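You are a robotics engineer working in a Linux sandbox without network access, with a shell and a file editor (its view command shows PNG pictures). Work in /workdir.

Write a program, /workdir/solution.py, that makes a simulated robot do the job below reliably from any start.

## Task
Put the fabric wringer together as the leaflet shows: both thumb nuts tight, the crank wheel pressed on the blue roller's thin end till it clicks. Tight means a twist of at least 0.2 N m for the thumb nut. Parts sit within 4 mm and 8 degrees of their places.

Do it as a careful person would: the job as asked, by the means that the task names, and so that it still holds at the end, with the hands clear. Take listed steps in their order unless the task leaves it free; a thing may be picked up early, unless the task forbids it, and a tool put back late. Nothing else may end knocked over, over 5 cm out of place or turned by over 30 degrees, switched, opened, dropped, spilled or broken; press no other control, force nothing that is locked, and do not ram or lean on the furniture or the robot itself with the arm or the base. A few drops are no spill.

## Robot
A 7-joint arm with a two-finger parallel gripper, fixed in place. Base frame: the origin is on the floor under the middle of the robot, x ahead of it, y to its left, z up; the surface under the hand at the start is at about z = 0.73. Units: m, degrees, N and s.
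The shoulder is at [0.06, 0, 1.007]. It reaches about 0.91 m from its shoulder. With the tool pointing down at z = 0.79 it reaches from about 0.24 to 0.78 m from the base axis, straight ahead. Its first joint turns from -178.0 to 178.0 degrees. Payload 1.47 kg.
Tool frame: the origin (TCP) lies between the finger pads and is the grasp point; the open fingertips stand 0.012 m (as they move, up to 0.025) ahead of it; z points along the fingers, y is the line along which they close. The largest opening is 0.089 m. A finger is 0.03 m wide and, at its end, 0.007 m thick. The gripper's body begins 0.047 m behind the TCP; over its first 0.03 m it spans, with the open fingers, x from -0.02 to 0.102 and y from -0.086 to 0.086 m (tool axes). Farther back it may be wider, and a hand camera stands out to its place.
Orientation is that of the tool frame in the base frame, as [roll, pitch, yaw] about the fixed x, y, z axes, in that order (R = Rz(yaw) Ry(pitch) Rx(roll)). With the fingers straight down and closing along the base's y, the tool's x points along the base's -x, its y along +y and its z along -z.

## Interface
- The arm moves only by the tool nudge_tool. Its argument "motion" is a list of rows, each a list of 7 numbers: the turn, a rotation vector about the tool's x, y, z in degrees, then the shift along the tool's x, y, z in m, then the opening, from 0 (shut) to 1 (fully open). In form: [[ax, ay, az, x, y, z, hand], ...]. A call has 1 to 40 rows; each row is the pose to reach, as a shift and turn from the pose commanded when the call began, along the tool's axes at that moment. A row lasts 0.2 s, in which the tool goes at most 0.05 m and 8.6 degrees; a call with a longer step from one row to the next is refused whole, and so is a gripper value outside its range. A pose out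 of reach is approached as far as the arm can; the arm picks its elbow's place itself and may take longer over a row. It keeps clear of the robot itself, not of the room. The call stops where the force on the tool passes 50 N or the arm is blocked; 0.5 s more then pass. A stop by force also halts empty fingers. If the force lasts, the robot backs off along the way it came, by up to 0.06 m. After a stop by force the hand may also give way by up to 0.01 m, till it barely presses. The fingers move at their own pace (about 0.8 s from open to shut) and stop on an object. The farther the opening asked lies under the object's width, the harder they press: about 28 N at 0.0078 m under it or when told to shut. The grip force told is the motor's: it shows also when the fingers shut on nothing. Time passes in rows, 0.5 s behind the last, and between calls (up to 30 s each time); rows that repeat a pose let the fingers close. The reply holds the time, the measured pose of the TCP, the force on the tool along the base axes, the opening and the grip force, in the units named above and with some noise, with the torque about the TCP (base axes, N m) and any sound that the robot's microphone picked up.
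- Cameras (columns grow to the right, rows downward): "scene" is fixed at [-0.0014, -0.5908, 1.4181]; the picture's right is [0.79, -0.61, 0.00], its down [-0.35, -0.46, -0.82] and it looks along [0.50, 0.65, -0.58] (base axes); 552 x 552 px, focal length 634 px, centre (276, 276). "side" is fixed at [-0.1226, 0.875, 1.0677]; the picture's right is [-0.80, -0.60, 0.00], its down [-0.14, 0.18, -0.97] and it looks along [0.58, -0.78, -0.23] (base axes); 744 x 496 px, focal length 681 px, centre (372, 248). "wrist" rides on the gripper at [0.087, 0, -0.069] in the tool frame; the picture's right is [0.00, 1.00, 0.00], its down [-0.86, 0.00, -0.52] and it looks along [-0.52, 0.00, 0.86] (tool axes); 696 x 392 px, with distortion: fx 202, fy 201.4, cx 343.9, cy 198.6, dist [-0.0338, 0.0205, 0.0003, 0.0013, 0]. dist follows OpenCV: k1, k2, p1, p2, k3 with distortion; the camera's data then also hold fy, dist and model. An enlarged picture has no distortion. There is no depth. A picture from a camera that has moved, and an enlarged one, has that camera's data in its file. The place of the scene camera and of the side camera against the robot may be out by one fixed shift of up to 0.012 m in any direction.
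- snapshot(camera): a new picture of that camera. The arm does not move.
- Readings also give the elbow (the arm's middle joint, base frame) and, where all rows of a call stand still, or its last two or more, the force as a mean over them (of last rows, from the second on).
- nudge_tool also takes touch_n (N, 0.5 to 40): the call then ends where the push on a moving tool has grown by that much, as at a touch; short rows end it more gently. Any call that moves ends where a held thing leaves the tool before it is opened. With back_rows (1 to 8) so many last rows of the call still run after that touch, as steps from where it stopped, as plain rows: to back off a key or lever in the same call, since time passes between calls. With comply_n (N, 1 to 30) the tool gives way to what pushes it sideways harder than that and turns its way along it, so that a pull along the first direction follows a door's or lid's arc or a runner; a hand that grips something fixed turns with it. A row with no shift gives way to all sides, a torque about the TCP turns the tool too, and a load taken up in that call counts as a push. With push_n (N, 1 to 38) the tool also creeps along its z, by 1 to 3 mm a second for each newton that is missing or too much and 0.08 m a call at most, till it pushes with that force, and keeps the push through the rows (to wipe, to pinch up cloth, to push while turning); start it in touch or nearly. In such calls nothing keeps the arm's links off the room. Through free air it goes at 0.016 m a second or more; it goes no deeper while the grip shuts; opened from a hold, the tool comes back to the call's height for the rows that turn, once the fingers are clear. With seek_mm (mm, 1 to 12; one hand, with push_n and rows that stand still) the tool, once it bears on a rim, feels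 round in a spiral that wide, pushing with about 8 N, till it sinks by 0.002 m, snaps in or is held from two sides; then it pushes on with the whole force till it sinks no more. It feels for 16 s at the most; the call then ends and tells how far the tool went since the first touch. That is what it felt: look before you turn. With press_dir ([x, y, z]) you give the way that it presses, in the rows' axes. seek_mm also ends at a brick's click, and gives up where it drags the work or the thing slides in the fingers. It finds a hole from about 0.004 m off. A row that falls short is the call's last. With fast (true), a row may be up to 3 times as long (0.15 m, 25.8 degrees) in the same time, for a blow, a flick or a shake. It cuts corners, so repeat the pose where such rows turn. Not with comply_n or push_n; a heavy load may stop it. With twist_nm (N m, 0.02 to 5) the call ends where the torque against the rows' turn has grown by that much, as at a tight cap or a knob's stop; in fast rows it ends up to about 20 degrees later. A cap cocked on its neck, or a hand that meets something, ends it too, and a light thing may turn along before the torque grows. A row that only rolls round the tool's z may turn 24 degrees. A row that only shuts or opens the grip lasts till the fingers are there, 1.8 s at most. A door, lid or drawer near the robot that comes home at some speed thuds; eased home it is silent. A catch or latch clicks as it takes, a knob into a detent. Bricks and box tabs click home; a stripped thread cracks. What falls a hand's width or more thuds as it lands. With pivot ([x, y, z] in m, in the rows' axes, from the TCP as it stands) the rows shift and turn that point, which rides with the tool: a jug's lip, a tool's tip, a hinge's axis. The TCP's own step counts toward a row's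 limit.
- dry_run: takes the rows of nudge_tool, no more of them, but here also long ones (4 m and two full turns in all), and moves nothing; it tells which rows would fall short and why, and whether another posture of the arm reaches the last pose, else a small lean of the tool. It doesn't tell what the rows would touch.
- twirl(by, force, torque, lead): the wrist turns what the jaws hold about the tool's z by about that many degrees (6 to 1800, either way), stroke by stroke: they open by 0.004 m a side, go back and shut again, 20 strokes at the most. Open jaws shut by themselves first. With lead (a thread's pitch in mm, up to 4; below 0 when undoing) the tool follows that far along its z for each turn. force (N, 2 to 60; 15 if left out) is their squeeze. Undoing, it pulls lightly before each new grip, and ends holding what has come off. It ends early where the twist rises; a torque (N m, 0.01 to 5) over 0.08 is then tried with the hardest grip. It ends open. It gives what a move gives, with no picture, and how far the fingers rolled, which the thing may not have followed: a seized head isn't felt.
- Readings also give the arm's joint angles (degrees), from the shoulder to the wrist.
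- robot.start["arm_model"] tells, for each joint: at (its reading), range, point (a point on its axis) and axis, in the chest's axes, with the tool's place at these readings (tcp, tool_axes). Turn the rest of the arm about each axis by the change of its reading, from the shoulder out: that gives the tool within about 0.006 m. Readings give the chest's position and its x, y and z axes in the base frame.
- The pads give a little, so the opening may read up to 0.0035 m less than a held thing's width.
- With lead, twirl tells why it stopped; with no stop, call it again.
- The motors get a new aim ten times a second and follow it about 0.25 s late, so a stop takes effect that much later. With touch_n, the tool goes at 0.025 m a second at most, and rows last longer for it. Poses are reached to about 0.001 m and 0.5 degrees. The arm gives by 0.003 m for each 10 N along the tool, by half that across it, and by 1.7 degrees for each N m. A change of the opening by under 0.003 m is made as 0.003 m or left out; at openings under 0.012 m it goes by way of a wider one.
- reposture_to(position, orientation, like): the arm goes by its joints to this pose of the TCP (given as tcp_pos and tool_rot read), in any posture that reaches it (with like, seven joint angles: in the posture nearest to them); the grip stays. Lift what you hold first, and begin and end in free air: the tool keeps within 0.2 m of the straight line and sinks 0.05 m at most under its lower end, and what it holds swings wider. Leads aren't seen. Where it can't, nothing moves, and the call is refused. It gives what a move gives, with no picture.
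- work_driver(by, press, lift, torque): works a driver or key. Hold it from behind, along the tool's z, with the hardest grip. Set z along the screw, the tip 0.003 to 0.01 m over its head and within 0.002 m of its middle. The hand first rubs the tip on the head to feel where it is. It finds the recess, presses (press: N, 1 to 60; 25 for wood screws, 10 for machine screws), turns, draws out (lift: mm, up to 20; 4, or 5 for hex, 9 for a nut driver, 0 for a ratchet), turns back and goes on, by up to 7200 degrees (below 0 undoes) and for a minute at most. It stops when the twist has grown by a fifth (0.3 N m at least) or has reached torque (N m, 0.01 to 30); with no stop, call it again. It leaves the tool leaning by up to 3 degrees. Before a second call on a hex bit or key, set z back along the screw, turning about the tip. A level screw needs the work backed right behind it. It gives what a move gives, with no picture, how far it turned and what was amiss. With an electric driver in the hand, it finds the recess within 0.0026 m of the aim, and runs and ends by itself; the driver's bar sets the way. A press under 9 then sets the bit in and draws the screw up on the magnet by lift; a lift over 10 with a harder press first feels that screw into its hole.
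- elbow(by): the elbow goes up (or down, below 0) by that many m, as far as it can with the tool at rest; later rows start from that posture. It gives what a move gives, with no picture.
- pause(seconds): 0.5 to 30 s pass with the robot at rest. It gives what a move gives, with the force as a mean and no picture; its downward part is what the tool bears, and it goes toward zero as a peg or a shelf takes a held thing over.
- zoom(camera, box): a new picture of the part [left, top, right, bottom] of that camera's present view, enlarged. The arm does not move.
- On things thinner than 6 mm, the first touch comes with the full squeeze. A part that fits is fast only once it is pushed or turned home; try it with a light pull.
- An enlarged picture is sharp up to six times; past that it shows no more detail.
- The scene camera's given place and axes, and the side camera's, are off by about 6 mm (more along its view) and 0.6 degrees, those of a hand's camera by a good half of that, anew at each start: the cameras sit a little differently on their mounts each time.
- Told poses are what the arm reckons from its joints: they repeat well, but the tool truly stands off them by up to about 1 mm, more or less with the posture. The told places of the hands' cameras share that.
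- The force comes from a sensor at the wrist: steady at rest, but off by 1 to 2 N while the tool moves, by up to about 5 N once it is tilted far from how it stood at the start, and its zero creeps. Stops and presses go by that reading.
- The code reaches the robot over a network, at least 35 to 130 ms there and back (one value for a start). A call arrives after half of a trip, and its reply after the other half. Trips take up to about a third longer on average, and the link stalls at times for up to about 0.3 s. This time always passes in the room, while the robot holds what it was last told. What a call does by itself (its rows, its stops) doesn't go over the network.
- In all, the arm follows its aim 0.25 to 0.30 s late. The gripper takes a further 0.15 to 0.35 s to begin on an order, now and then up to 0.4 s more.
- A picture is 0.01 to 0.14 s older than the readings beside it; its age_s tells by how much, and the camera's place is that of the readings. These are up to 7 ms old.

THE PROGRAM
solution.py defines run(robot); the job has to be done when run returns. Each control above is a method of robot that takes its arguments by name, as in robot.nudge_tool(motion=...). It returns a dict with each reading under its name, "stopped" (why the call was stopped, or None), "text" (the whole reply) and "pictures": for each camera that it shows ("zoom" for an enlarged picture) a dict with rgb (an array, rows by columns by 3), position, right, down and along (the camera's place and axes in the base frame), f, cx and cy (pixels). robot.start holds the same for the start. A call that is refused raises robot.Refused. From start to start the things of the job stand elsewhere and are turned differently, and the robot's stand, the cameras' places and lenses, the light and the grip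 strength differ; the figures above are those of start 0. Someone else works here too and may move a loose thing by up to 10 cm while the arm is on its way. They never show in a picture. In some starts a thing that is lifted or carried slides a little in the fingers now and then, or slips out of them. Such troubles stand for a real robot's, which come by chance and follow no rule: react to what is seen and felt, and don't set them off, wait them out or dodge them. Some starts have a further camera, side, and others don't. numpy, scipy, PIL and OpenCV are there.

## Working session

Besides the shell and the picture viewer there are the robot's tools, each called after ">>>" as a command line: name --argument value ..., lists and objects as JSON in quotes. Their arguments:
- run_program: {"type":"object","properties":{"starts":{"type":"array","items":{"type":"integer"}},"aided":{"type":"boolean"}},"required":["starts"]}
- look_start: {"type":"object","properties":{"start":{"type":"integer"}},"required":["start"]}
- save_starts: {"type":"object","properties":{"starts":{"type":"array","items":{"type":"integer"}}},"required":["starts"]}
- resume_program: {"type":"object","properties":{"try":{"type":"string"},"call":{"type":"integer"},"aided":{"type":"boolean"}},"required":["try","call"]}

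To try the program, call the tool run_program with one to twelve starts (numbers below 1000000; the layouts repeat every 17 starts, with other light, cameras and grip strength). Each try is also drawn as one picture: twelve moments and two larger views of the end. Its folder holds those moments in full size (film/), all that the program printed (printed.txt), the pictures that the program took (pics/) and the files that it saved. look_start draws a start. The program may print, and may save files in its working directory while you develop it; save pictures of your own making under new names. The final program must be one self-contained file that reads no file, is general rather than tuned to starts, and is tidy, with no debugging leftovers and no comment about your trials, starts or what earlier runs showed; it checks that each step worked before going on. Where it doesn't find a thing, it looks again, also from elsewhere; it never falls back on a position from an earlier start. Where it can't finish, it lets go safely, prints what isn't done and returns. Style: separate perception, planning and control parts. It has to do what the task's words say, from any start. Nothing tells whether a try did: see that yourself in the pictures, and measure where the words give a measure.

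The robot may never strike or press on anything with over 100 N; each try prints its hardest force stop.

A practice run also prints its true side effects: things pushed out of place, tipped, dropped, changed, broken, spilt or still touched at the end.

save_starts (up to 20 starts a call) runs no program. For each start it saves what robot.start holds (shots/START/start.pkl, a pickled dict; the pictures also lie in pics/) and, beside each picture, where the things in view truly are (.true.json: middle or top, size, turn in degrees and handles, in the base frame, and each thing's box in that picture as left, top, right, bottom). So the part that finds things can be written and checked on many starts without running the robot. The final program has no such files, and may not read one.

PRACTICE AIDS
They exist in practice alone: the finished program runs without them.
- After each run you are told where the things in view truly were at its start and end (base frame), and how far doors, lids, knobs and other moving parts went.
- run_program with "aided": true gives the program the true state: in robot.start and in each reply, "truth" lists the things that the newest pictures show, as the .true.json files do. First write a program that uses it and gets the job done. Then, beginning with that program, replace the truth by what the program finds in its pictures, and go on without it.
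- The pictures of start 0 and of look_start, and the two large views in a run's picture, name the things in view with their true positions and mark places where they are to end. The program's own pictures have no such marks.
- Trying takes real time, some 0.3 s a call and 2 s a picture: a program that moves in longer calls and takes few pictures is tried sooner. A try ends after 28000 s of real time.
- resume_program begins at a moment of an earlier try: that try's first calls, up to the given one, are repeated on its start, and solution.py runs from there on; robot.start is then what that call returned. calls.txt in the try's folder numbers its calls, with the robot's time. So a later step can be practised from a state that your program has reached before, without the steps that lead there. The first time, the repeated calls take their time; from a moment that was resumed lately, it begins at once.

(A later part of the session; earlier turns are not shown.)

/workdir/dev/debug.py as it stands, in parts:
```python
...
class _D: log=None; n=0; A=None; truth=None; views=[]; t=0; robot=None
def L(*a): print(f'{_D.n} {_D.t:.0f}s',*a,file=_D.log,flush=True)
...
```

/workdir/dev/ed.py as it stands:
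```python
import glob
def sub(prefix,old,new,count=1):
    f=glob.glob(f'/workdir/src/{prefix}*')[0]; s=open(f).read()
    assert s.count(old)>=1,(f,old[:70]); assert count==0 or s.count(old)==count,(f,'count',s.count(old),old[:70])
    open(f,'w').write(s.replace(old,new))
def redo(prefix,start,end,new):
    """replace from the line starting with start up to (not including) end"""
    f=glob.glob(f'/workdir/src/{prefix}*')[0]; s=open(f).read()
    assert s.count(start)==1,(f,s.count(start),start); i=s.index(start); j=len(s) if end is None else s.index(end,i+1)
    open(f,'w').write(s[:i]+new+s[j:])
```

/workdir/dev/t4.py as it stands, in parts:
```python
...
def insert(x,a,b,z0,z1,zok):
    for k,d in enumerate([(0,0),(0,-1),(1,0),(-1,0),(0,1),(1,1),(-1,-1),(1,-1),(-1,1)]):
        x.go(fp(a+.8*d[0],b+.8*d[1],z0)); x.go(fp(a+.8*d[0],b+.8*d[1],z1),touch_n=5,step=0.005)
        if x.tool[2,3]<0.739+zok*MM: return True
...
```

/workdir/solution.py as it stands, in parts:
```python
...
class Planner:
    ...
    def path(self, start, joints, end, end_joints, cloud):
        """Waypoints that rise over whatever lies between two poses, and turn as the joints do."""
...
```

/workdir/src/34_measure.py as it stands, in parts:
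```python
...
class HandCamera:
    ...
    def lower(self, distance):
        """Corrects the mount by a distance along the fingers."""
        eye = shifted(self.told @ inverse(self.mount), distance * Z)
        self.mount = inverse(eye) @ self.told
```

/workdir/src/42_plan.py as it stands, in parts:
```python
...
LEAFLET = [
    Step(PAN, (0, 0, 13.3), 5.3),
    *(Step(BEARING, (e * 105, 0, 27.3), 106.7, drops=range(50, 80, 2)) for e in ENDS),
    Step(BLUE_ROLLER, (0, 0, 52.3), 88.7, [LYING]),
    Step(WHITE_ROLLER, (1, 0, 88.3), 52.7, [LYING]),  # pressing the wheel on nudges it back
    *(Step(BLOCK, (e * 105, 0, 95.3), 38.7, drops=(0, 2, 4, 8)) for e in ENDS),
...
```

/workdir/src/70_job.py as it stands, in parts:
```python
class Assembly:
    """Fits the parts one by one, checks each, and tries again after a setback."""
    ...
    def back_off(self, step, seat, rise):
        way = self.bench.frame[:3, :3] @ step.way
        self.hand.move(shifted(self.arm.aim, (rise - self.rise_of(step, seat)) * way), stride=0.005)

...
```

```bash
cd /workdir; cat dev/resume.sh; cat dev/build.sh; grep -n "LEAFLET\b" -A22 src/42_plan.py | sed -n 1,60p; grep -n "class Step" -A25 src/*.py | head -60; grep -n "nudge_tool" runs/042_start100/calls.txt | sed -n '1,2p' | cut -c1-200; sed -n '585,592p' runs/042_start100/calls.txt | cut -c1-400
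```

```text
cd /workdir; python - "$@" <<'X'
import sys,pickle,glob,base64
d=glob.glob(f'/workdir/runs/{sys.argv[1]}')[0]; S=pickle.load(open(d+'/states.pkl','rb')); n=int(sys.argv[2])
open('dev/_resume.py','w').write(f"\nimport base64\n_D.resume=_pickle.loads(base64.b64decode({base64.b64encode(S[n])!r})); _D.n={n}\n"+(open(sys.argv[3]).read() if len(sys.argv)>3 else ''))
X
bash dev/build.sh dev/_resume.py
cd /workdir; if [ "$1" = clean ]; then cat src/*.py > solution.py; else cat src/*.py dev/debug.py $1 > solution.py; fi; python -m py_compile solution.py && rm -rf __pycache__
23:        return sum(s.kind is kind for s in LEAFLET) - sum(k is kind for k, _ in self.fitted)
24-
25-    def lacks(self, kind):
26-        return sum(i.kind is kind and i.merit > 0.52 for i in self.loose) < self.wanted(kind)
27-
28-    def take_in(self, found):
29-        """Keeps the likeliest of the known and the newly seen parts, as many as are wanted."""
30-        items = [item for item in sifted(self.loose + found)
31-                 if self.near < item.middle @ self.outward < self.far]
32-        self.loose = [item for n, item in enumerate(items)
33-                      if sum(i.kind is item.kind for i in items[:n]) < self.wanted(item.kind)]
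34-
35-    def note_layout(self):
36-        """Learns from the parts as laid out which way the mat runs and where it surely is.
37-
38-        The long parts lie along the mat, and the leaflet stands behind it.
39-        """
40-        anchors = [self.on_mat(i.anchor()) for i in self.loose if i.kind in LONG_KINDS]
41-        kinds = [i.kind for i in self.loose if i.kind in LONG_KINDS]
42-        self.fixtures = [(kind.cradle, at) for kind, at in zip(kinds, anchors) if kind.cradle]
43-        if len(anchors) > 2:
44-            crossings = [at[:3, 1] * np.sign(at[:3, 1] @ self.outward) for at in anchors]
45-            mat = spin(Z, heading(np.median(crossings, axis=0)))
--
534:LEAFLET = [
535-    Step(PAN, (0, 0, 13.3), 5.3),
536-    *(Step(BEARING, (e * 105, 0, 27.3), 106.7, drops=range(50, 80, 2)) for e in ENDS),
537-    Step(BLUE_ROLLER, (0, 0, 52.3), 88.7, [LYING]),
538-    Step(WHITE_ROLLER, (1, 0, 88.3), 52.7, [LYING]),  # pressing the wheel on nudges it back
539-    *(Step(BLOCK, (e * 105, 0, 95.3), 38.7, drops=(0, 2, 4, 8)) for e in ENDS),
540-    *(Step(SPRING, (e * 105, 0, 113.3), 20.7, drops=(4.5,)) for e in ENDS),
541-    Step(BAR, BAR_SEAT[:3, 3] / MM, 26),
542-    *(Step(NUT, (e * 105, e * 17.5, 146), 14, ANY_WAY) for e in ENDS),
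543-    *(Step(ROD, (0, e * 45.5, 70.5), 11,
544-           [pose(e * np.clip(20 - lean, 0, 8) / 2 * MM * Y) @ spin(X, -e * lean) @ LYING
545-            for lean in (40, 35, 30, 25, 20, 15, 13.5, 12, 9, 3)], range(0, 80, 2)) for e in ENDS),
546-    Step(WHEEL, (120.5, 0, 52.3), 17, [LYING @ way for way in ANY_WAY], way=X),
547-]
src/42_plan.py:501:class Step:
src/42_plan.py-502-    """One line of the leaflet: a part and its place in the frame (millimetres).
src/42_plan.py-503-
src/42_plan.py-504-    entry: how far from its place it first meets the frame.  turns: the ways round in which it
src/42_plan.py-505-    may go there.  drops: how far above its place it may be let go, the best first.  way: the
src/42_plan.py-506-    direction from which it comes.  Nudges are the pushes (N) that help it in, each with how far
src/42_plan.py-507-    around it feels for the way.  Slack is how far short of its place it may seem to stop.
src/42_plan.py-508-    """
src/42_plan.py-509-
src/42_plan.py-510-    def __init__(self, kind, place, entry, turns=(UPRIGHT,), drops=(0,), way=Z):
src/42_plan.py-511-        self.kind, self.entry, self.drops, self.way = kind, entry * MM, np.array(drops) * MM, way
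src/42_plan.py-512-        self.seats = [pose(np.array(place) * MM) @ t for t in turns]
src/42_plan.py-513-        self.nudges = [(7, 4 * MM)] if kind in (NUT, WHEEL) else [(6, 0), (9, 0), (12, 0)]
src/42_plan.py-514-        self.slack = {PAN: 12, ROD: 4.5, BAR: 7, BLUE_ROLLER: 7, WHITE_ROLLER: 7}.get(kind, 2) * MM
src/42_plan.py-515-        self.play = (1, 1, 0.5, 2, 2, 2) if kind in SMALL_KINDS else (1.2, 0.7, 0.4, 0.3, 0.3, 0.5)
src/42_plan.py-516-
src/42_plan.py-517-    def mishaps(self):
src/42_plan.py-518-        """Where the part may have been caught on the way to its seat."""
src/42_plan.py-519-        seat, middle = self.seats[0], pose(self.kind.solid.middle)
src/42_plan.py-520-        tilts = (0, 30, -30, 60, -60, 90) if self.kind is SPRING else (0,)
src/42_plan.py-521-        caught = [shifted(seat @ middle @ spin(X, tilt) @ inverse(middle), rise * self.way)
src/42_plan.py-522-                  for tilt in tilts for rise in np.arange(0, self.entry + 8 * MM, 4 * MM)
src/42_plan.py-523-                  if tilt or rise > min(self.slack, 7 * MM)]
src/42_plan.py-524-        if self.kind is ROD:
src/42_plan.py-525-            caught += [pose(seat[:3, 3] + (e * 7 * MM, 0, 4 * MM), turn(Y, 2 * e) @ seat[:3, :3])
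src/42_plan.py-526-                       for e in ENDS]
4:4 6.6 s nudge_tool
7:7 10.6 s nudge_tool
585 1238.9 s nudge_tool
586 1247.0 s nudge_tool
587 1248.3 s nudge_tool
588 1249.5 s nudge_tool
589 1250.8 s nudge_tool
590 1252.2 s nudge_tool
591 1253.4 s nudge_tool
592 1254.8 s nudge_tool
```

```bash
cd /workdir; python - <<'X'
import sys; sys.path.insert(0,'dev')
from ed import sub
sub('70', "for newtons in (4, 5, 5, 5, 5):", "for newtons in (4, 6, 8, 10, 13):")
X
bash dev/resume.sh 042_start100 563; grep -n "for newtons in" solution.py
```

```text
2562:        for newtons in (4, 6, 8, 10, 13):
```

>>> resume_program --try "042_start100" --call 563 --aided true

```text
start 100: the program ran to its end; ended at 1203 s after 3 calls; force stops 0; side effects: none; picture: runs/043_start100/film.png
truly, at the start (base frame, m): wringer frame middle [0.402, 0.501, 0.819], turned -45.0 degrees; drip pan middle [0.593, 0.225, 0.747], turned -45.0 degrees; blue drive roller middle [0.186, 0.702, 0.764], turned -135.0 degrees; white roller middle [0.23, 0.76, 0.764], turned -135.0 degrees; top bar middle [0.108, 0.639, 0.745], turned -45.0 degrees; brass bearing middle [0.269, 0.356, 0.748], turned 133.0 degrees; pressure block middle [0.296, 0.32, 0.752], turned 166.0 degrees; red spring middle [0.126, 0.461, 0.749], turned -169.0 degrees; guide rod middle [0.632, 0.306, 0.757], turned 45.0 degrees; brass bearing middle [0.36, 0.26, 0.748], turned -53.0 degrees; pressure block middle [0.269, 0.487, 0.752], turned 128.0 degrees; red spring middle [0.419, 0.319, 0.749], turned 9.0 degrees; guide rod middle [0.665, 0.34, 0.757], turned 45.0 degrees; thumb nut middle [0.313, 0.454, 0.746], turned -58.0 degrees; thumb nut middle [0.486, 0.197, 0.746], turned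 -45.0 degrees; crank wheel middle [0.55, 0.126, 0.767], turned -45.0 degrees
truly, at the end (base frame, m): wringer frame middle [0.402, 0.501, 0.819], turned -45.0 degrees; drip pan middle [0.401, 0.501, 0.76], turned 136.0 degrees; blue drive roller middle [0.408, 0.494, 0.791], turned -135.0 degrees; white roller middle [0.403, 0.501, 0.827], turned -135.0 degrees; top bar middle [0.401, 0.502, 0.879], turned 135.0 degrees; brass bearing middle [0.328, 0.575, 0.775], turned -45.0 degrees; pressure block middle [0.477, 0.427, 0.847], turned 135.0 degrees; red spring middle [0.328, 0.576, 0.862], turned 150.0 degrees; guide rod middle [0.434, 0.531, 0.809], turned 45.0 degrees; brass bearing middle [0.476, 0.426, 0.775], turned -46.0 degrees; pressure block middle [0.328, 0.575, 0.847], turned 135.0 degrees; red spring middle [0.477, 0.427, 0.862], turned 30.0 degrees; guide rod middle [0.369, 0.469, 0.809], turned 45.0 degrees; thumb nut middle [0.315, 0.563, 0.892], turned 154.0 degrees; thumb nut middle [0.488, 0.439, 0.892], turned -47.0 degrees; crank wheel middle [0.55, 0.126, 0.767], turned -45.0 degrees
drip pan: it is nowhere to be seen
drip pan: it is nowhere to be seen
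drip pan: it is nowhere to be seen
drip pan: it is nowhere to be seen
drip pan: it is nowhere to be seen
drip pan: it is nowhere to be seen
drip pan: it is nowhere to be seen
drip pan: it is nowhere to be seen
Not fitted: crank wheel
real 3 cpu 2
```

```bash
cd /workdir; cat dev/debug.py; grep -n "for newtons in" src/70_job.py
```

```text
# ---------------- development logging ----------------
import time as _time, pickle as _pickle, traceback as _tb, sys as _sys, os as _os
np.set_printoptions(precision=1,suppress=True,linewidth=200)
class _D: log=None; n=0; A=None; truth=None; views=[]; t=0; robot=None
def L(*a): print(f'{_D.n} {_D.t:.0f}s',*a,file=_D.log,flush=True)
_KIND={'wringer frame':FRAME,'drip pan':PAN,'blue drive roller':BLUE_ROLLER,'white roller':WHITE_ROLLER,'top bar':BAR,'brass bearing':BEARING,'pressure block':BLOCK,'red spring':SPRING,'guide rod':ROD,'thumb nut':NUT,'crank wheel':WHEEL}
class _Robot:
    def __init__(s,r): s.r=r; s.start=r.start; s.Refused=r.Refused
    def __getattr__(s,name):
        def call(**k):
            r=getattr(s.r,name)(**k); _D.n+=1; _D.t=r.get('time_s',_D.t)
            if name=='zoom':
                if 'truth' in r: _D.truth=r['truth'] if isinstance(r['truth'],list) else r['truth']['things']
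                z=r['pictures']['zoom']; A=_D.A
                _D.views.append(dict(n=_D.n,pic={q:z[q] for q in z if q!='rgb'},tool=A.arm.tool,width=A.arm.width,mount=A.scout.camera.mount,balance=A.scout.camera.balance,frame=A.bench.frame,height=A.bench.height,
                  fitted=[(q.name,p) for q,p in A.bench.fitted],loose=[(i.kind.name,i.pose,i.merit) for i in A.bench.loose],load=A.hand.load and (A.hand.load.kind.name,A.hand.load.pose),truth=_D.truth,by=_sys._getframe(3).f_code.co_name))
            odd=[l for l in r.get('text','').split('\n') if l.startswith('heard') or 'out of reach' in l or 'leant' in l or (l.startswith('hardest') and l!=getattr(_D,'hard',''))]
            for l in odd:
                if l.startswith('hardest'): _D.hard=l
            if (r.get('stopped') and 'as much as was asked' not in r['stopped']) or (odd and name!='dry_run'): L('  !',name,r.get('stopped'),*odd)
            if name=='dry_run' and 'every row is in reach' not in r['text']: L('  dry',r['text'][:160])
            return r
        return call
def _true(kind,near):
    c=[t for t in _D.truth or [] if _KIND.get(t['name']) is kind]
    if not c: return ''
    t=min(c,key=lambda t:np.linalg.norm(t['centre']-near)); return f"true{(t['centre']-near)*1e3} tilt{t['tilt']}"
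def _wrap(cls,name,after=None,before=None):
    f=getattr(cls,name) if cls else globals()[name]
    def g(*a,**k):
        b=before(*a,**k) if before else None
        r=f(*a,**k)
        if after: after(r,b,*a,**k)
        return r
    setattr(cls,name,g) if cls else globals().__setitem__(name,g)
def _d(a,b): m=inverse(a)@b; return f'{m[:3,3]*1e3}{rotation_vector(m[:3,:3])}'
def _tilt(T): return round(angle_between(T[:3,2],-Z))
def _fr(s):
    p=inverse(_D.A.bench.frame)@s.tool if _D.A.bench.frame is not None else s.tool
    return p[:3,3]*1e3
_wrap(Scout,'calibrate',lambda r,b,s,f:L('calib',_d(np.eye(4),s.camera.mount),s.bench.frame[:3,3]*1e3))
_wrap(Scout,'touch_base',lambda r,b,s:L('touch',_d(np.eye(4),s.camera.mount),s.bench.frame[:3,3]*1e3))
_wrap(Scout,'survey',lambda r,b,s,*a,**k:L('survey',*[f'{i.kind.name.split()[-1]}{i.merit*100:.0f}' for i in s.bench.loose]))
_wrap(Scout,'confirm',lambda r,b,s,i,o:L(' confirm',i.kind.name,f'pic{len(_D.views)-1}',_d(b,i.pose),'up',round(i.pose[2,2],2),'z',round((i.pose[2,3]-s.bench.height)*1e3,1),_true(i.kind,i.middle)),lambda s,i,o:i.pose)

def _ml(r,l,T,tag):
    mid=np.vstack(l.kind.room.hulls); mid=(mid.min(0)+mid.max(0))/2; c=[t for t in _D.truth or [] if _KIND.get(t['name']) is l.kind]; e=''
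    if c: t=min(c,key=lambda t:np.linalg.norm(t['centre']-T[:3,3])); e=f"true{(apply(inverse(T),t['centre'])-apply(r.pose,mid))*1e3} tilt{t['tilt']}"
    L('  load',f'pic{len(_D.views)-1}',round(r.merit,2),_d(pose(.015*Z),r.pose@inverse(l.pose)@pose(.015*Z)),e,tag)
_wrap(Hold,'__init__',lambda r,b,s,l,v,T,*a:_ml(s.load,l,T,f'hold {s.looks[1].merit:.2f}'))
_wrap(Hold,'review',lambda r,b,s,v,T,*a:_ml(r[0],s.load,T,'SLID' if r[1] else ''))
_wrap(None,'locate',lambda r,b,*a:L('  locate',r and (r.kind.name,round(float(r.merit),2))))
_refine=refine
def refine(item,*a,**k):
    r=_refine(item,*a,**k); _D.last=r; return r
_wrap(Scout,'track_frame',lambda r,b,s,v,*a:L('  frame',f'pic{len(_D.views)-1}',round(_D.last.merit,2),round(_D.last.share,2),_d(b,_D.last.pose)),lambda s,v,*a:s.bench.frame)
_D.rec=[]
_wrap(None,'recognise',lambda r,b,*a:_D.rec.append((len(_D.views)-1,r.merit)))
def _sf(r,b,s,st):
    per={}
    for p,m in _D.rec: per.setdefault(p,[]).append(m)
    _D.rec=[]
    L(' fitted',st.kind.name,round(r[0],2),r[1] and _d(s.bench.frame@st.seats[0],r[1].pose),*[f'pic{p}:{m[0]:.2f}/{max(m[1:]):.2f}' for p,m in per.items()],_true(st.kind,apply(s.bench.frame@st.seats[0],st.kind.solid.middle)))
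_wrap(Scout,'sight_fitted',_sf)
_wrap(Arm,'feel',lambda r,b,s,t,*a:L('  feel',r,'from',b[0],'at',_fr(s),'off',_D.A.bench.frame[:3,:3].T@(s.tool[:3,3]-t[:3,3])*1e3,'F',s.force-b[1],'T',np.round((s.torque-b[2])*100),'w',s.width),lambda s,t,*a:(_D.A.bench.frame[:3,:3].T@(s.tool[:3,3]-s.aim[:3,3])*1e3,s.force,s.torque))
_wrap(Arm,'push',lambda r,b,s,d,n,k=0:L('  push',n,k,s.text.split('stopped')[-1][:150].replace('\n',' ') if k else '','at',_fr(s),'F',s.force-b[0],'T',np.round((s.torque-b[1])*100),'turn',rotation_vector(s.tool[:3,:3]@b[2][:3,:3].T),'w',s.width),lambda s,*a:(s.force,s.torque,s.tool))
_wrap(Assembly,'ease_in',lambda r,b,s,st,seat,rise:L('  ease',r,round(rise*1e3,1),(apply(inverse(s.bench.frame)@s.arm.tool,s.hand.load.pose[:3,3])-seat[:3,3])*1e3))
_wrap(Arm,'twirl',lambda r,b,s,*a:L('  twirl',r,_fr(s),))
_wrap(Arm,'reposture',lambda r,b,s,*a:L('  reposture',r,s.joints))
_wrap(Hand,'grip',None,lambda s,i,p:L(' pick',i.kind.name,'cost',round(p.cost,1),'tilt',_tilt(p.pick),_tilt(p.goal@p.grip.pose),'drop',round(p.drop*1e3),'open',round(p.opening*1e3),s.arm.joints.round()))
_NAMED={k.name:k for k in [FRAME]+LONG_KINDS+SMALL_KINDS}
_D.states={}; _D.resume=None
def _items(l): return [(i.kind.name,i.pose,i.merit) for i in l]
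def _state(A):
    b=A.bench; c=A.scout.camera
    return dict(start=_D.start,tool0=_D.tool0,mount=c.mount,balance=c.balance,bench={k:v for k,v in b.__dict__.items() if k not in('fitted','loose','fixtures')},
      fitted=[(k.name,p) for k,p in b.fitted],loose=_items(b.loose),doubted=_items(A.scout.doubted),
      cradles=[(next((k.name for k in LONG_KINDS if k.cradle is s),None),p) for s,p in b.fixtures],aim=A.arm.aim,opening=A.arm.opening)
def _step(s,st):
    L('STEP',st.kind.name,s.attempt)
    if not s.hand.load: _D.states[_D.n]=_pickle.dumps(_state(s))
_wrap(Assembly,'fit',None,_step)
_wrap(Assembly,'take_note',None,lambda s,e:L('SETBACK',_sys.exc_info()[1],[f.name for f in _tb.extract_tb(_sys.exc_info()[2]) if f.name!='g'][1:]))
_init=Assembly.__init__
def _i(s,r):
    S=_D.resume; _D.A=s
    if S is None:
        w=r.start['pictures']['wrist']
        _D.start={k:r.start[k] for k in('arm_model','chest position','chest axes')}; _D.start['pictures']={'wrist':{k:w[k] for k in w if k!='rgb'}}
        _init(s,r); _D.tool0=s.arm.tool; return
    _D.start=S['start']; _D.tool0=S['tool0']
    r.start={**r.r.pause(seconds=0.5),**S['start']}; _D.n+=1; r.start['pictures']={'wrist':{**S['start']['pictures']['wrist'],'rgb':np.full((392,696,3),128,np.uint8)}}
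    _init(s,r); c=s.scout.camera; c.told=inverse(S['tool0'])@c.lens.told; s.planner.eye=c.told[:3,3]; c.mount=S['mount']; c.balance=S['balance']
    b=s.bench; b.__dict__.update(S['bench']); b.fitted=[(_NAMED[n],p) for n,p in S['fitted']]
    b.loose,s.scout.doubted=([Item(_NAMED[n],p,m) for n,p,m in S[k]] for k in('loose','doubted'))
    b.fixtures=[(_NAMED[n].cradle if n else STAND,p) for n,p in S['cradles']]; s.arm.aim=S['aim']; s.arm.opening=S['opening']
    s.get_ready=lambda:None
Assembly.__init__=_i
_run=run
def run(robot):
    _D.log=open('log.txt','w'); t0=_time.time()
    try: _run(_Robot(robot))
    finally:
        _pickle.dump(_D.views,open('views.pkl','wb')); _pickle.dump(_D.states,open('states.pkl','wb')); print('real',round(_time.time()-t0),'cpu',round(_time.process_time()))
_wrap(Hand,'drag',lambda r,b,s,i,t,w:L(' drag',i.kind.name,w*1e3))
_wrap(Scout,'inspect',None,lambda s,i:L(' inspect',i.kind.name))
_wrap(Assembly,'set_down',None,lambda s,g:L(' set_down',g[:3,3]*1e3))
_wrap(Scout,'refind_frame',lambda r,b,s:L(' refind',_d(b,s.bench.frame)),lambda s:s.bench.frame)
_wrap(Scout,'feel_floor',lambda r,b,s:L('  floor',round(r*1e3,1)))
_wrap(Arm,'rub',lambda r,b,s,*a:L('  rub',_fr(s),s.force-b),lambda s,*a:s.force)
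_wrap(Assembly,'turn_wringer',lambda r,b,s,g:L(' turned',_d(g,s.bench.frame),_true(FRAME,s.bench.frame[:3,3]+.08*Z)))
_wrap(None,'skew',lambda r,b,*a:L('  skew',round(r,1),a,_D.A.arm.force,_D.A.arm.torque))
_wrap(Scout,'search_wringer',lambda r,b,s,k:L('in wringer',*[f'{i.kind.name.split()[-1]}{i.merit*100:.0f}{apply(inverse(s.bench.frame),i.middle)*1e3}{_true(k,i.middle)}' for i in s.bench.loose if i.kind is k]))
273:        for newtons in (4, 6, 8, 10, 13):
```

```bash
cd /workdir; cat >> dev/debug.py <<'X'
_fit=Assembly.fit
def _skip(s,st):
    if _D.resume is not None and LEAFLET.index(st)<len(s.bench.fitted): return
    _fit(s,st)
Assembly.fit=_skip
X
bash dev/resume.sh 042_start100 563
```

```text
(no output)
```

>>> resume_program --try "042_start100" --call 563 --aided true

```text
start 100: the program ran to its end; ended at 1253 s after 32 calls; force stops 0; side effects: none; picture: runs/044_start100/film.png
truly, at the start (base frame, m): wringer frame middle [0.402, 0.501, 0.819], turned -45.0 degrees; drip pan middle [0.593, 0.225, 0.747], turned -45.0 degrees; blue drive roller middle [0.186, 0.702, 0.764], turned -135.0 degrees; white roller middle [0.23, 0.76, 0.764], turned -135.0 degrees; top bar middle [0.108, 0.639, 0.745], turned -45.0 degrees; brass bearing middle [0.269, 0.356, 0.748], turned 133.0 degrees; pressure block middle [0.296, 0.32, 0.752], turned 166.0 degrees; red spring middle [0.126, 0.461, 0.749], turned -169.0 degrees; guide rod middle [0.632, 0.306, 0.757], turned 45.0 degrees; brass bearing middle [0.36, 0.26, 0.748], turned -53.0 degrees; pressure block middle [0.269, 0.487, 0.752], turned 128.0 degrees; red spring middle [0.419, 0.319, 0.749], turned 9.0 degrees; guide rod middle [0.665, 0.34, 0.757], turned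 45.0 degrees; thumb nut middle [0.313, 0.454, 0.746], turned -58.0 degrees; thumb nut middle [0.486, 0.197, 0.746], turned -45.0 degrees; crank wheel middle [0.55, 0.126, 0.767], turned -45.0 degrees
truly, at the end (base frame, m): wringer frame middle [0.402, 0.501, 0.819], turned -45.0 degrees; drip pan middle [0.401, 0.501, 0.76], turned 136.0 degrees; blue drive roller middle [0.407, 0.494, 0.791], turned -135.0 degrees; white roller middle [0.402, 0.501, 0.827], turned -135.0 degrees; top bar middle [0.401, 0.502, 0.879], turned 135.0 degrees; brass bearing middle [0.327, 0.575, 0.775], turned -45.0 degrees; pressure block middle [0.476, 0.427, 0.847], turned 135.0 degrees; red spring middle [0.327, 0.576, 0.862], turned 150.0 degrees; guide rod middle [0.434, 0.531, 0.809], turned 45.0 degrees; brass bearing middle [0.476, 0.426, 0.775], turned -46.0 degrees; pressure block middle [0.327, 0.576, 0.847], turned 135.0 degrees; guide rod middle [0.369, 0.469, 0.809], turned 45.0 degrees; thumb nut middle [0.315, 0.563, 0.892], turned 154.0 degrees; thumb nut middle [0.488, 0.439, 0.892], turned -47.0 degrees; crank wheel middle [0.507, 0.396, 0.791], turned -135.0 degrees; beige work board middle [0.37, 0.469, 0.734], turned -45.0 degrees
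The wringer is assembled.
real 73 cpu 9
```

```bash
cd /workdir; cut -c1-230 runs/044_start100/log.txt
```

```text
564 0s STEP crank wheel 1
570 1209s   locate ('crank wheel', 0.75)
570 1209s  confirm crank wheel pic1 [-1.4  2.1 -0.3][0.9 1.2 0. ] up 1.0 z 0.0 true[ 0.3 -1.1 12.3] tilt0
570 1209s  pick crank wheel cost 1.2 tilt 45 45 drop 0 open 72 [ 0. 43. -5. 82. 33. 89. 35.]
574 1219s   feel False from [ 0.4 -1.3 -0. ] at [ 376.6 -165.    32.6] off [ 0.9 -1.9  0.1] F [-0.   0.1  0.5] T [-6. -3.  1.] w 0.0713
576 1221s   load pic2 0.81 [-0.4  0.3 -0.1][ 0.1  0.1 -0.8] true[ 1.9  0.1 -1. ] tilt1 hold 0.93
581 1230s   load pic3 0.63 [-0.1 -0.2 -0. ][ 0.  0. -0.] true[ 1.  -0.6 -0.6] tilt89 
581 1230s   frame pic3 0.31 0.43 [-3.2 -0.4  0.9][ 0.  0. -0.]
583 1233s   load pic4 0.33 [-0.1 -0.1 -0.1][-0.  0.  0.] true[ 1.2  0.  -0.6] tilt89 
583 1233s   frame pic4 0.59 0.39 [ 0.3 -0.3  0.1][ 0.  0. -0.]
586 1238s   feel False from [-0.3 -1.3 -1.2] at [161.2  -0.4  59.7] off [ 0.3 -1.  -1.5] F [ 0.5  0.3 -0.4] T [ 1. -1. -1.] w 0.0555
586 1238s   ease True 9.0 [ 9.6 -0.2 -0.9]
587 1240s   ! nudge_tool stopped in row 7: the force on the tool changed by as much as was asked; the commanded pose now lies on the row's line, as far along as the tool got heard: snap
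587 1240s   feel True from [ 0.3 -1.  -1.5] at [150.3   0.3  59.5] off [14.9 -0.3 -1.7] F [ 0.2 -0.5  0. ] T [  6.   4. -32.] w 0.0555
593 1250s   frame pic5 0.75 0.39 [-1.3  0.9  1.6][0. 0. 0.]
593 1250s  fitted crank wheel 0.93 None pic5:0.93/0.42 true[ 8.7 -8.8 -1.3] tilt90
```

```bash
cd /workdir; cat > dev/x_push.py <<'X'
def _ph(s,step,seat):
    for newtons in (4,6,8,10,13,16):
        L('newtons',newtons); s.lower(step,seat,-0.016,newtons)
    s.back_off(step,seat,0)
Assembly.press_home=_ph
X
bash dev/resume.sh 042_start100 563 dev/x_push.py
```

```text
(no output)
```

>>> resume_program --try "042_start100" --call 563 --aided true

```text
start 100: the program ran to its end; ended at 1263 s after 38 calls; force stops 0; side effects: none; picture: runs/045_start100/film.png
truly, at the start (base frame, m): wringer frame middle [0.402, 0.501, 0.819], turned -45.0 degrees; drip pan middle [0.593, 0.225, 0.747], turned -45.0 degrees; blue drive roller middle [0.186, 0.702, 0.764], turned -135.0 degrees; white roller middle [0.23, 0.76, 0.764], turned -135.0 degrees; top bar middle [0.108, 0.639, 0.745], turned -45.0 degrees; brass bearing middle [0.269, 0.356, 0.748], turned 133.0 degrees; pressure block middle [0.296, 0.32, 0.752], turned 166.0 degrees; red spring middle [0.126, 0.461, 0.749], turned -169.0 degrees; guide rod middle [0.632, 0.306, 0.757], turned 45.0 degrees; brass bearing middle [0.36, 0.26, 0.748], turned -53.0 degrees; pressure block middle [0.269, 0.487, 0.752], turned 128.0 degrees; red spring middle [0.419, 0.319, 0.749], turned 9.0 degrees; guide rod middle [0.665, 0.34, 0.757], turned 45.0 degrees; thumb nut middle [0.313, 0.454, 0.746], turned -58.0 degrees; thumb nut middle [0.486, 0.197, 0.746], turned -45.0 degrees; crank wheel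 middle [0.55, 0.126, 0.767], turned -45.0 degrees
truly, at the end (base frame, m): wringer frame middle [0.402, 0.501, 0.819], turned -45.0 degrees; drip pan middle [0.401, 0.501, 0.76], turned 136.0 degrees; blue drive roller middle [0.407, 0.495, 0.791], turned -136.0 degrees; white roller middle [0.402, 0.501, 0.827], turned -135.0 degrees; top bar middle [0.401, 0.502, 0.879], turned 135.0 degrees; brass bearing middle [0.327, 0.575, 0.775], turned -45.0 degrees; pressure block middle [0.476, 0.427, 0.847], turned 135.0 degrees; red spring middle [0.327, 0.576, 0.862], turned 150.0 degrees; guide rod middle [0.434, 0.532, 0.809], turned 45.0 degrees; brass bearing middle [0.476, 0.427, 0.775], turned -45.0 degrees; pressure block middle [0.327, 0.575, 0.848], turned 135.0 degrees; guide rod middle [0.369, 0.469, 0.809], turned 45.0 degrees; thumb nut middle [0.315, 0.563, 0.892], turned 154.0 degrees; thumb nut middle [0.488, 0.439, 0.892], turned -47.0 degrees; crank wheel middle [0.506, 0.397, 0.791], turned -133.0 degrees; beige work board middle [0.37, 0.469, 0.734], turned -45.0 degrees
The wringer is assembled.
real 103 cpu 9
```

```bash
cd /workdir; cut -c1-230 runs/045_start100/log.txt
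```

```text
564 0s STEP crank wheel 1
570 1209s   locate ('crank wheel', 0.76)
570 1209s  confirm crank wheel pic1 [-1.4  2.4 -0.3][0.9 1.2 0. ] up 1.0 z 0.0 true[ 0.3 -1.4 12.3] tilt0
570 1209s  pick crank wheel cost 1.2 tilt 45 45 drop 0 open 72 [ 0. 43. -5. 82. 33. 90. 35.]
574 1220s   feel False from [ 0.2 -1.4  0.1] at [ 376.  -164.7   32.9] off [ 0.6 -1.9  0.4] F [-0.1  0.2  0.3] T [-5. -3.  1.] w 0.0713
576 1222s   load pic2 0.89 [-0.1  0.2 -0.4][ 0.1  0.4 -1.4] true[ 1.3 -0.1 -0.4] tilt0 hold 0.93
581 1231s   load pic3 0.82 [-0.2 -0.2 -0.1][ 0.  0. -0.] true[ 0.9 -0.5 -0.7] tilt89 
581 1231s   frame pic3 0.31 0.44 [-3.5 -0.7  0.4][ 0.  0. -0.]
583 1234s   load pic4 0.77 [-0.1 -0.2 -0.1][-0.  0. -0.] true[ 1.2 -0.4 -0. ] tilt89 
583 1234s   frame pic4 0.81 0.39 [0.  0.1 0.1][ 0.  0. -0.]
586 1238s   feel False from [ 0.2 -1.4 -1.5] at [161.8  -0.8  59.5] off [ 0.5 -1.4 -1.3] F [ 1.   0.4 -0.2] T [ 1.  0. -2.] w 0.0555
586 1238s   ease True 9.0 [ 9.3 -0.7 -0.6]
586 1238s newtons 4
587 1240s   ! nudge_tool stopped in row 6: the force on the tool changed by as much as was asked; the commanded pose now lies on the row's line, as far along as the tool got heard: snap
587 1240s   feel True from [ 0.5 -1.4 -1.3] at [151.7  -0.2  59.3] off [15.7 -0.8 -1.5] F [-0.6 -1.2  0.1] T [ -1.   2. -13.] w 0.0555
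587 1240s newtons 6
588 1241s   feel True from [-0.  -0.8 -1.5] at [151.7  -0.2  59.3] off [15.2 -0.8 -1.5] F [-0.2  0.1  0.3] T [-6. -7.  1.] w 0.0555
588 1241s newtons 8
589 1242s   feel True from [-0.  -0.8 -1.5] at [151.6   0.2  59.3] off [15.1 -0.5 -1.5] F [ 0.2  0.1 -0.4] T [ 2.  3. -4.] w 0.0555
589 1242s newtons 10
590 1244s   feel True from [ 0.1 -0.5 -1.5] at [151.6   0.   59.3] off [15.2 -0.6 -1.5] F [ 0.  -0.4 -0.2] T [ 5.  2. -3.] w 0.0555
590 1244s newtons 13
591 1246s   feel True from [ 0.1 -0.6 -1.5] at [151.1   0.4  59.5] off [14.8 -0.3 -1.3] F [0.7 0.1 0.1] T [ 1. -1.  2.] w 0.0555
591 1246s newtons 16
592 1248s   feel False from [ 0.2 -0.3 -1.3] at [150.8   0.4  59.5] off [14.6 -0.3 -1.3] F [  8.9 -10.9   0.7] T [-4. -2. 31.] w 0.0555
599 1260s   frame pic5 0.71 0.4 [-1.   0.6  1.6][0. 0. 0.]
599 1260s  fitted crank wheel 0.89 None pic5:0.89/0.40 true[ 7.9 -8.  -1.4] tilt90
```

```bash
cd /workdir; bash dev/build.sh clean; wc -l solution.py; grep -nE "truth|pickle|open\(|_D\.|import os" solution.py; awk 'length>100' solution.py | wc -l; grep -n "print(" solution.py; rm -rf runs/042_start*/pics runs/04[345]_start*/pics; df -h . | tail -1; md5sum solution.py
```

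```text
2665 solution.py
0
2321:                print(f"{name}: {setback}")
2658:        print("The wringer is assembled.")
2660:        print("Not fitted:", ", ".join(step.kind.name for step in LEAFLET[len(fitted):]))
2662:        print("A part is still in the fingers.")
2664:        print("The wringer isn't turned back.")
/dev/vda        252G  2.2G   79G   3% /
b95c7313918cfe61b8fc67c7ae8ea23c  solution.py
```

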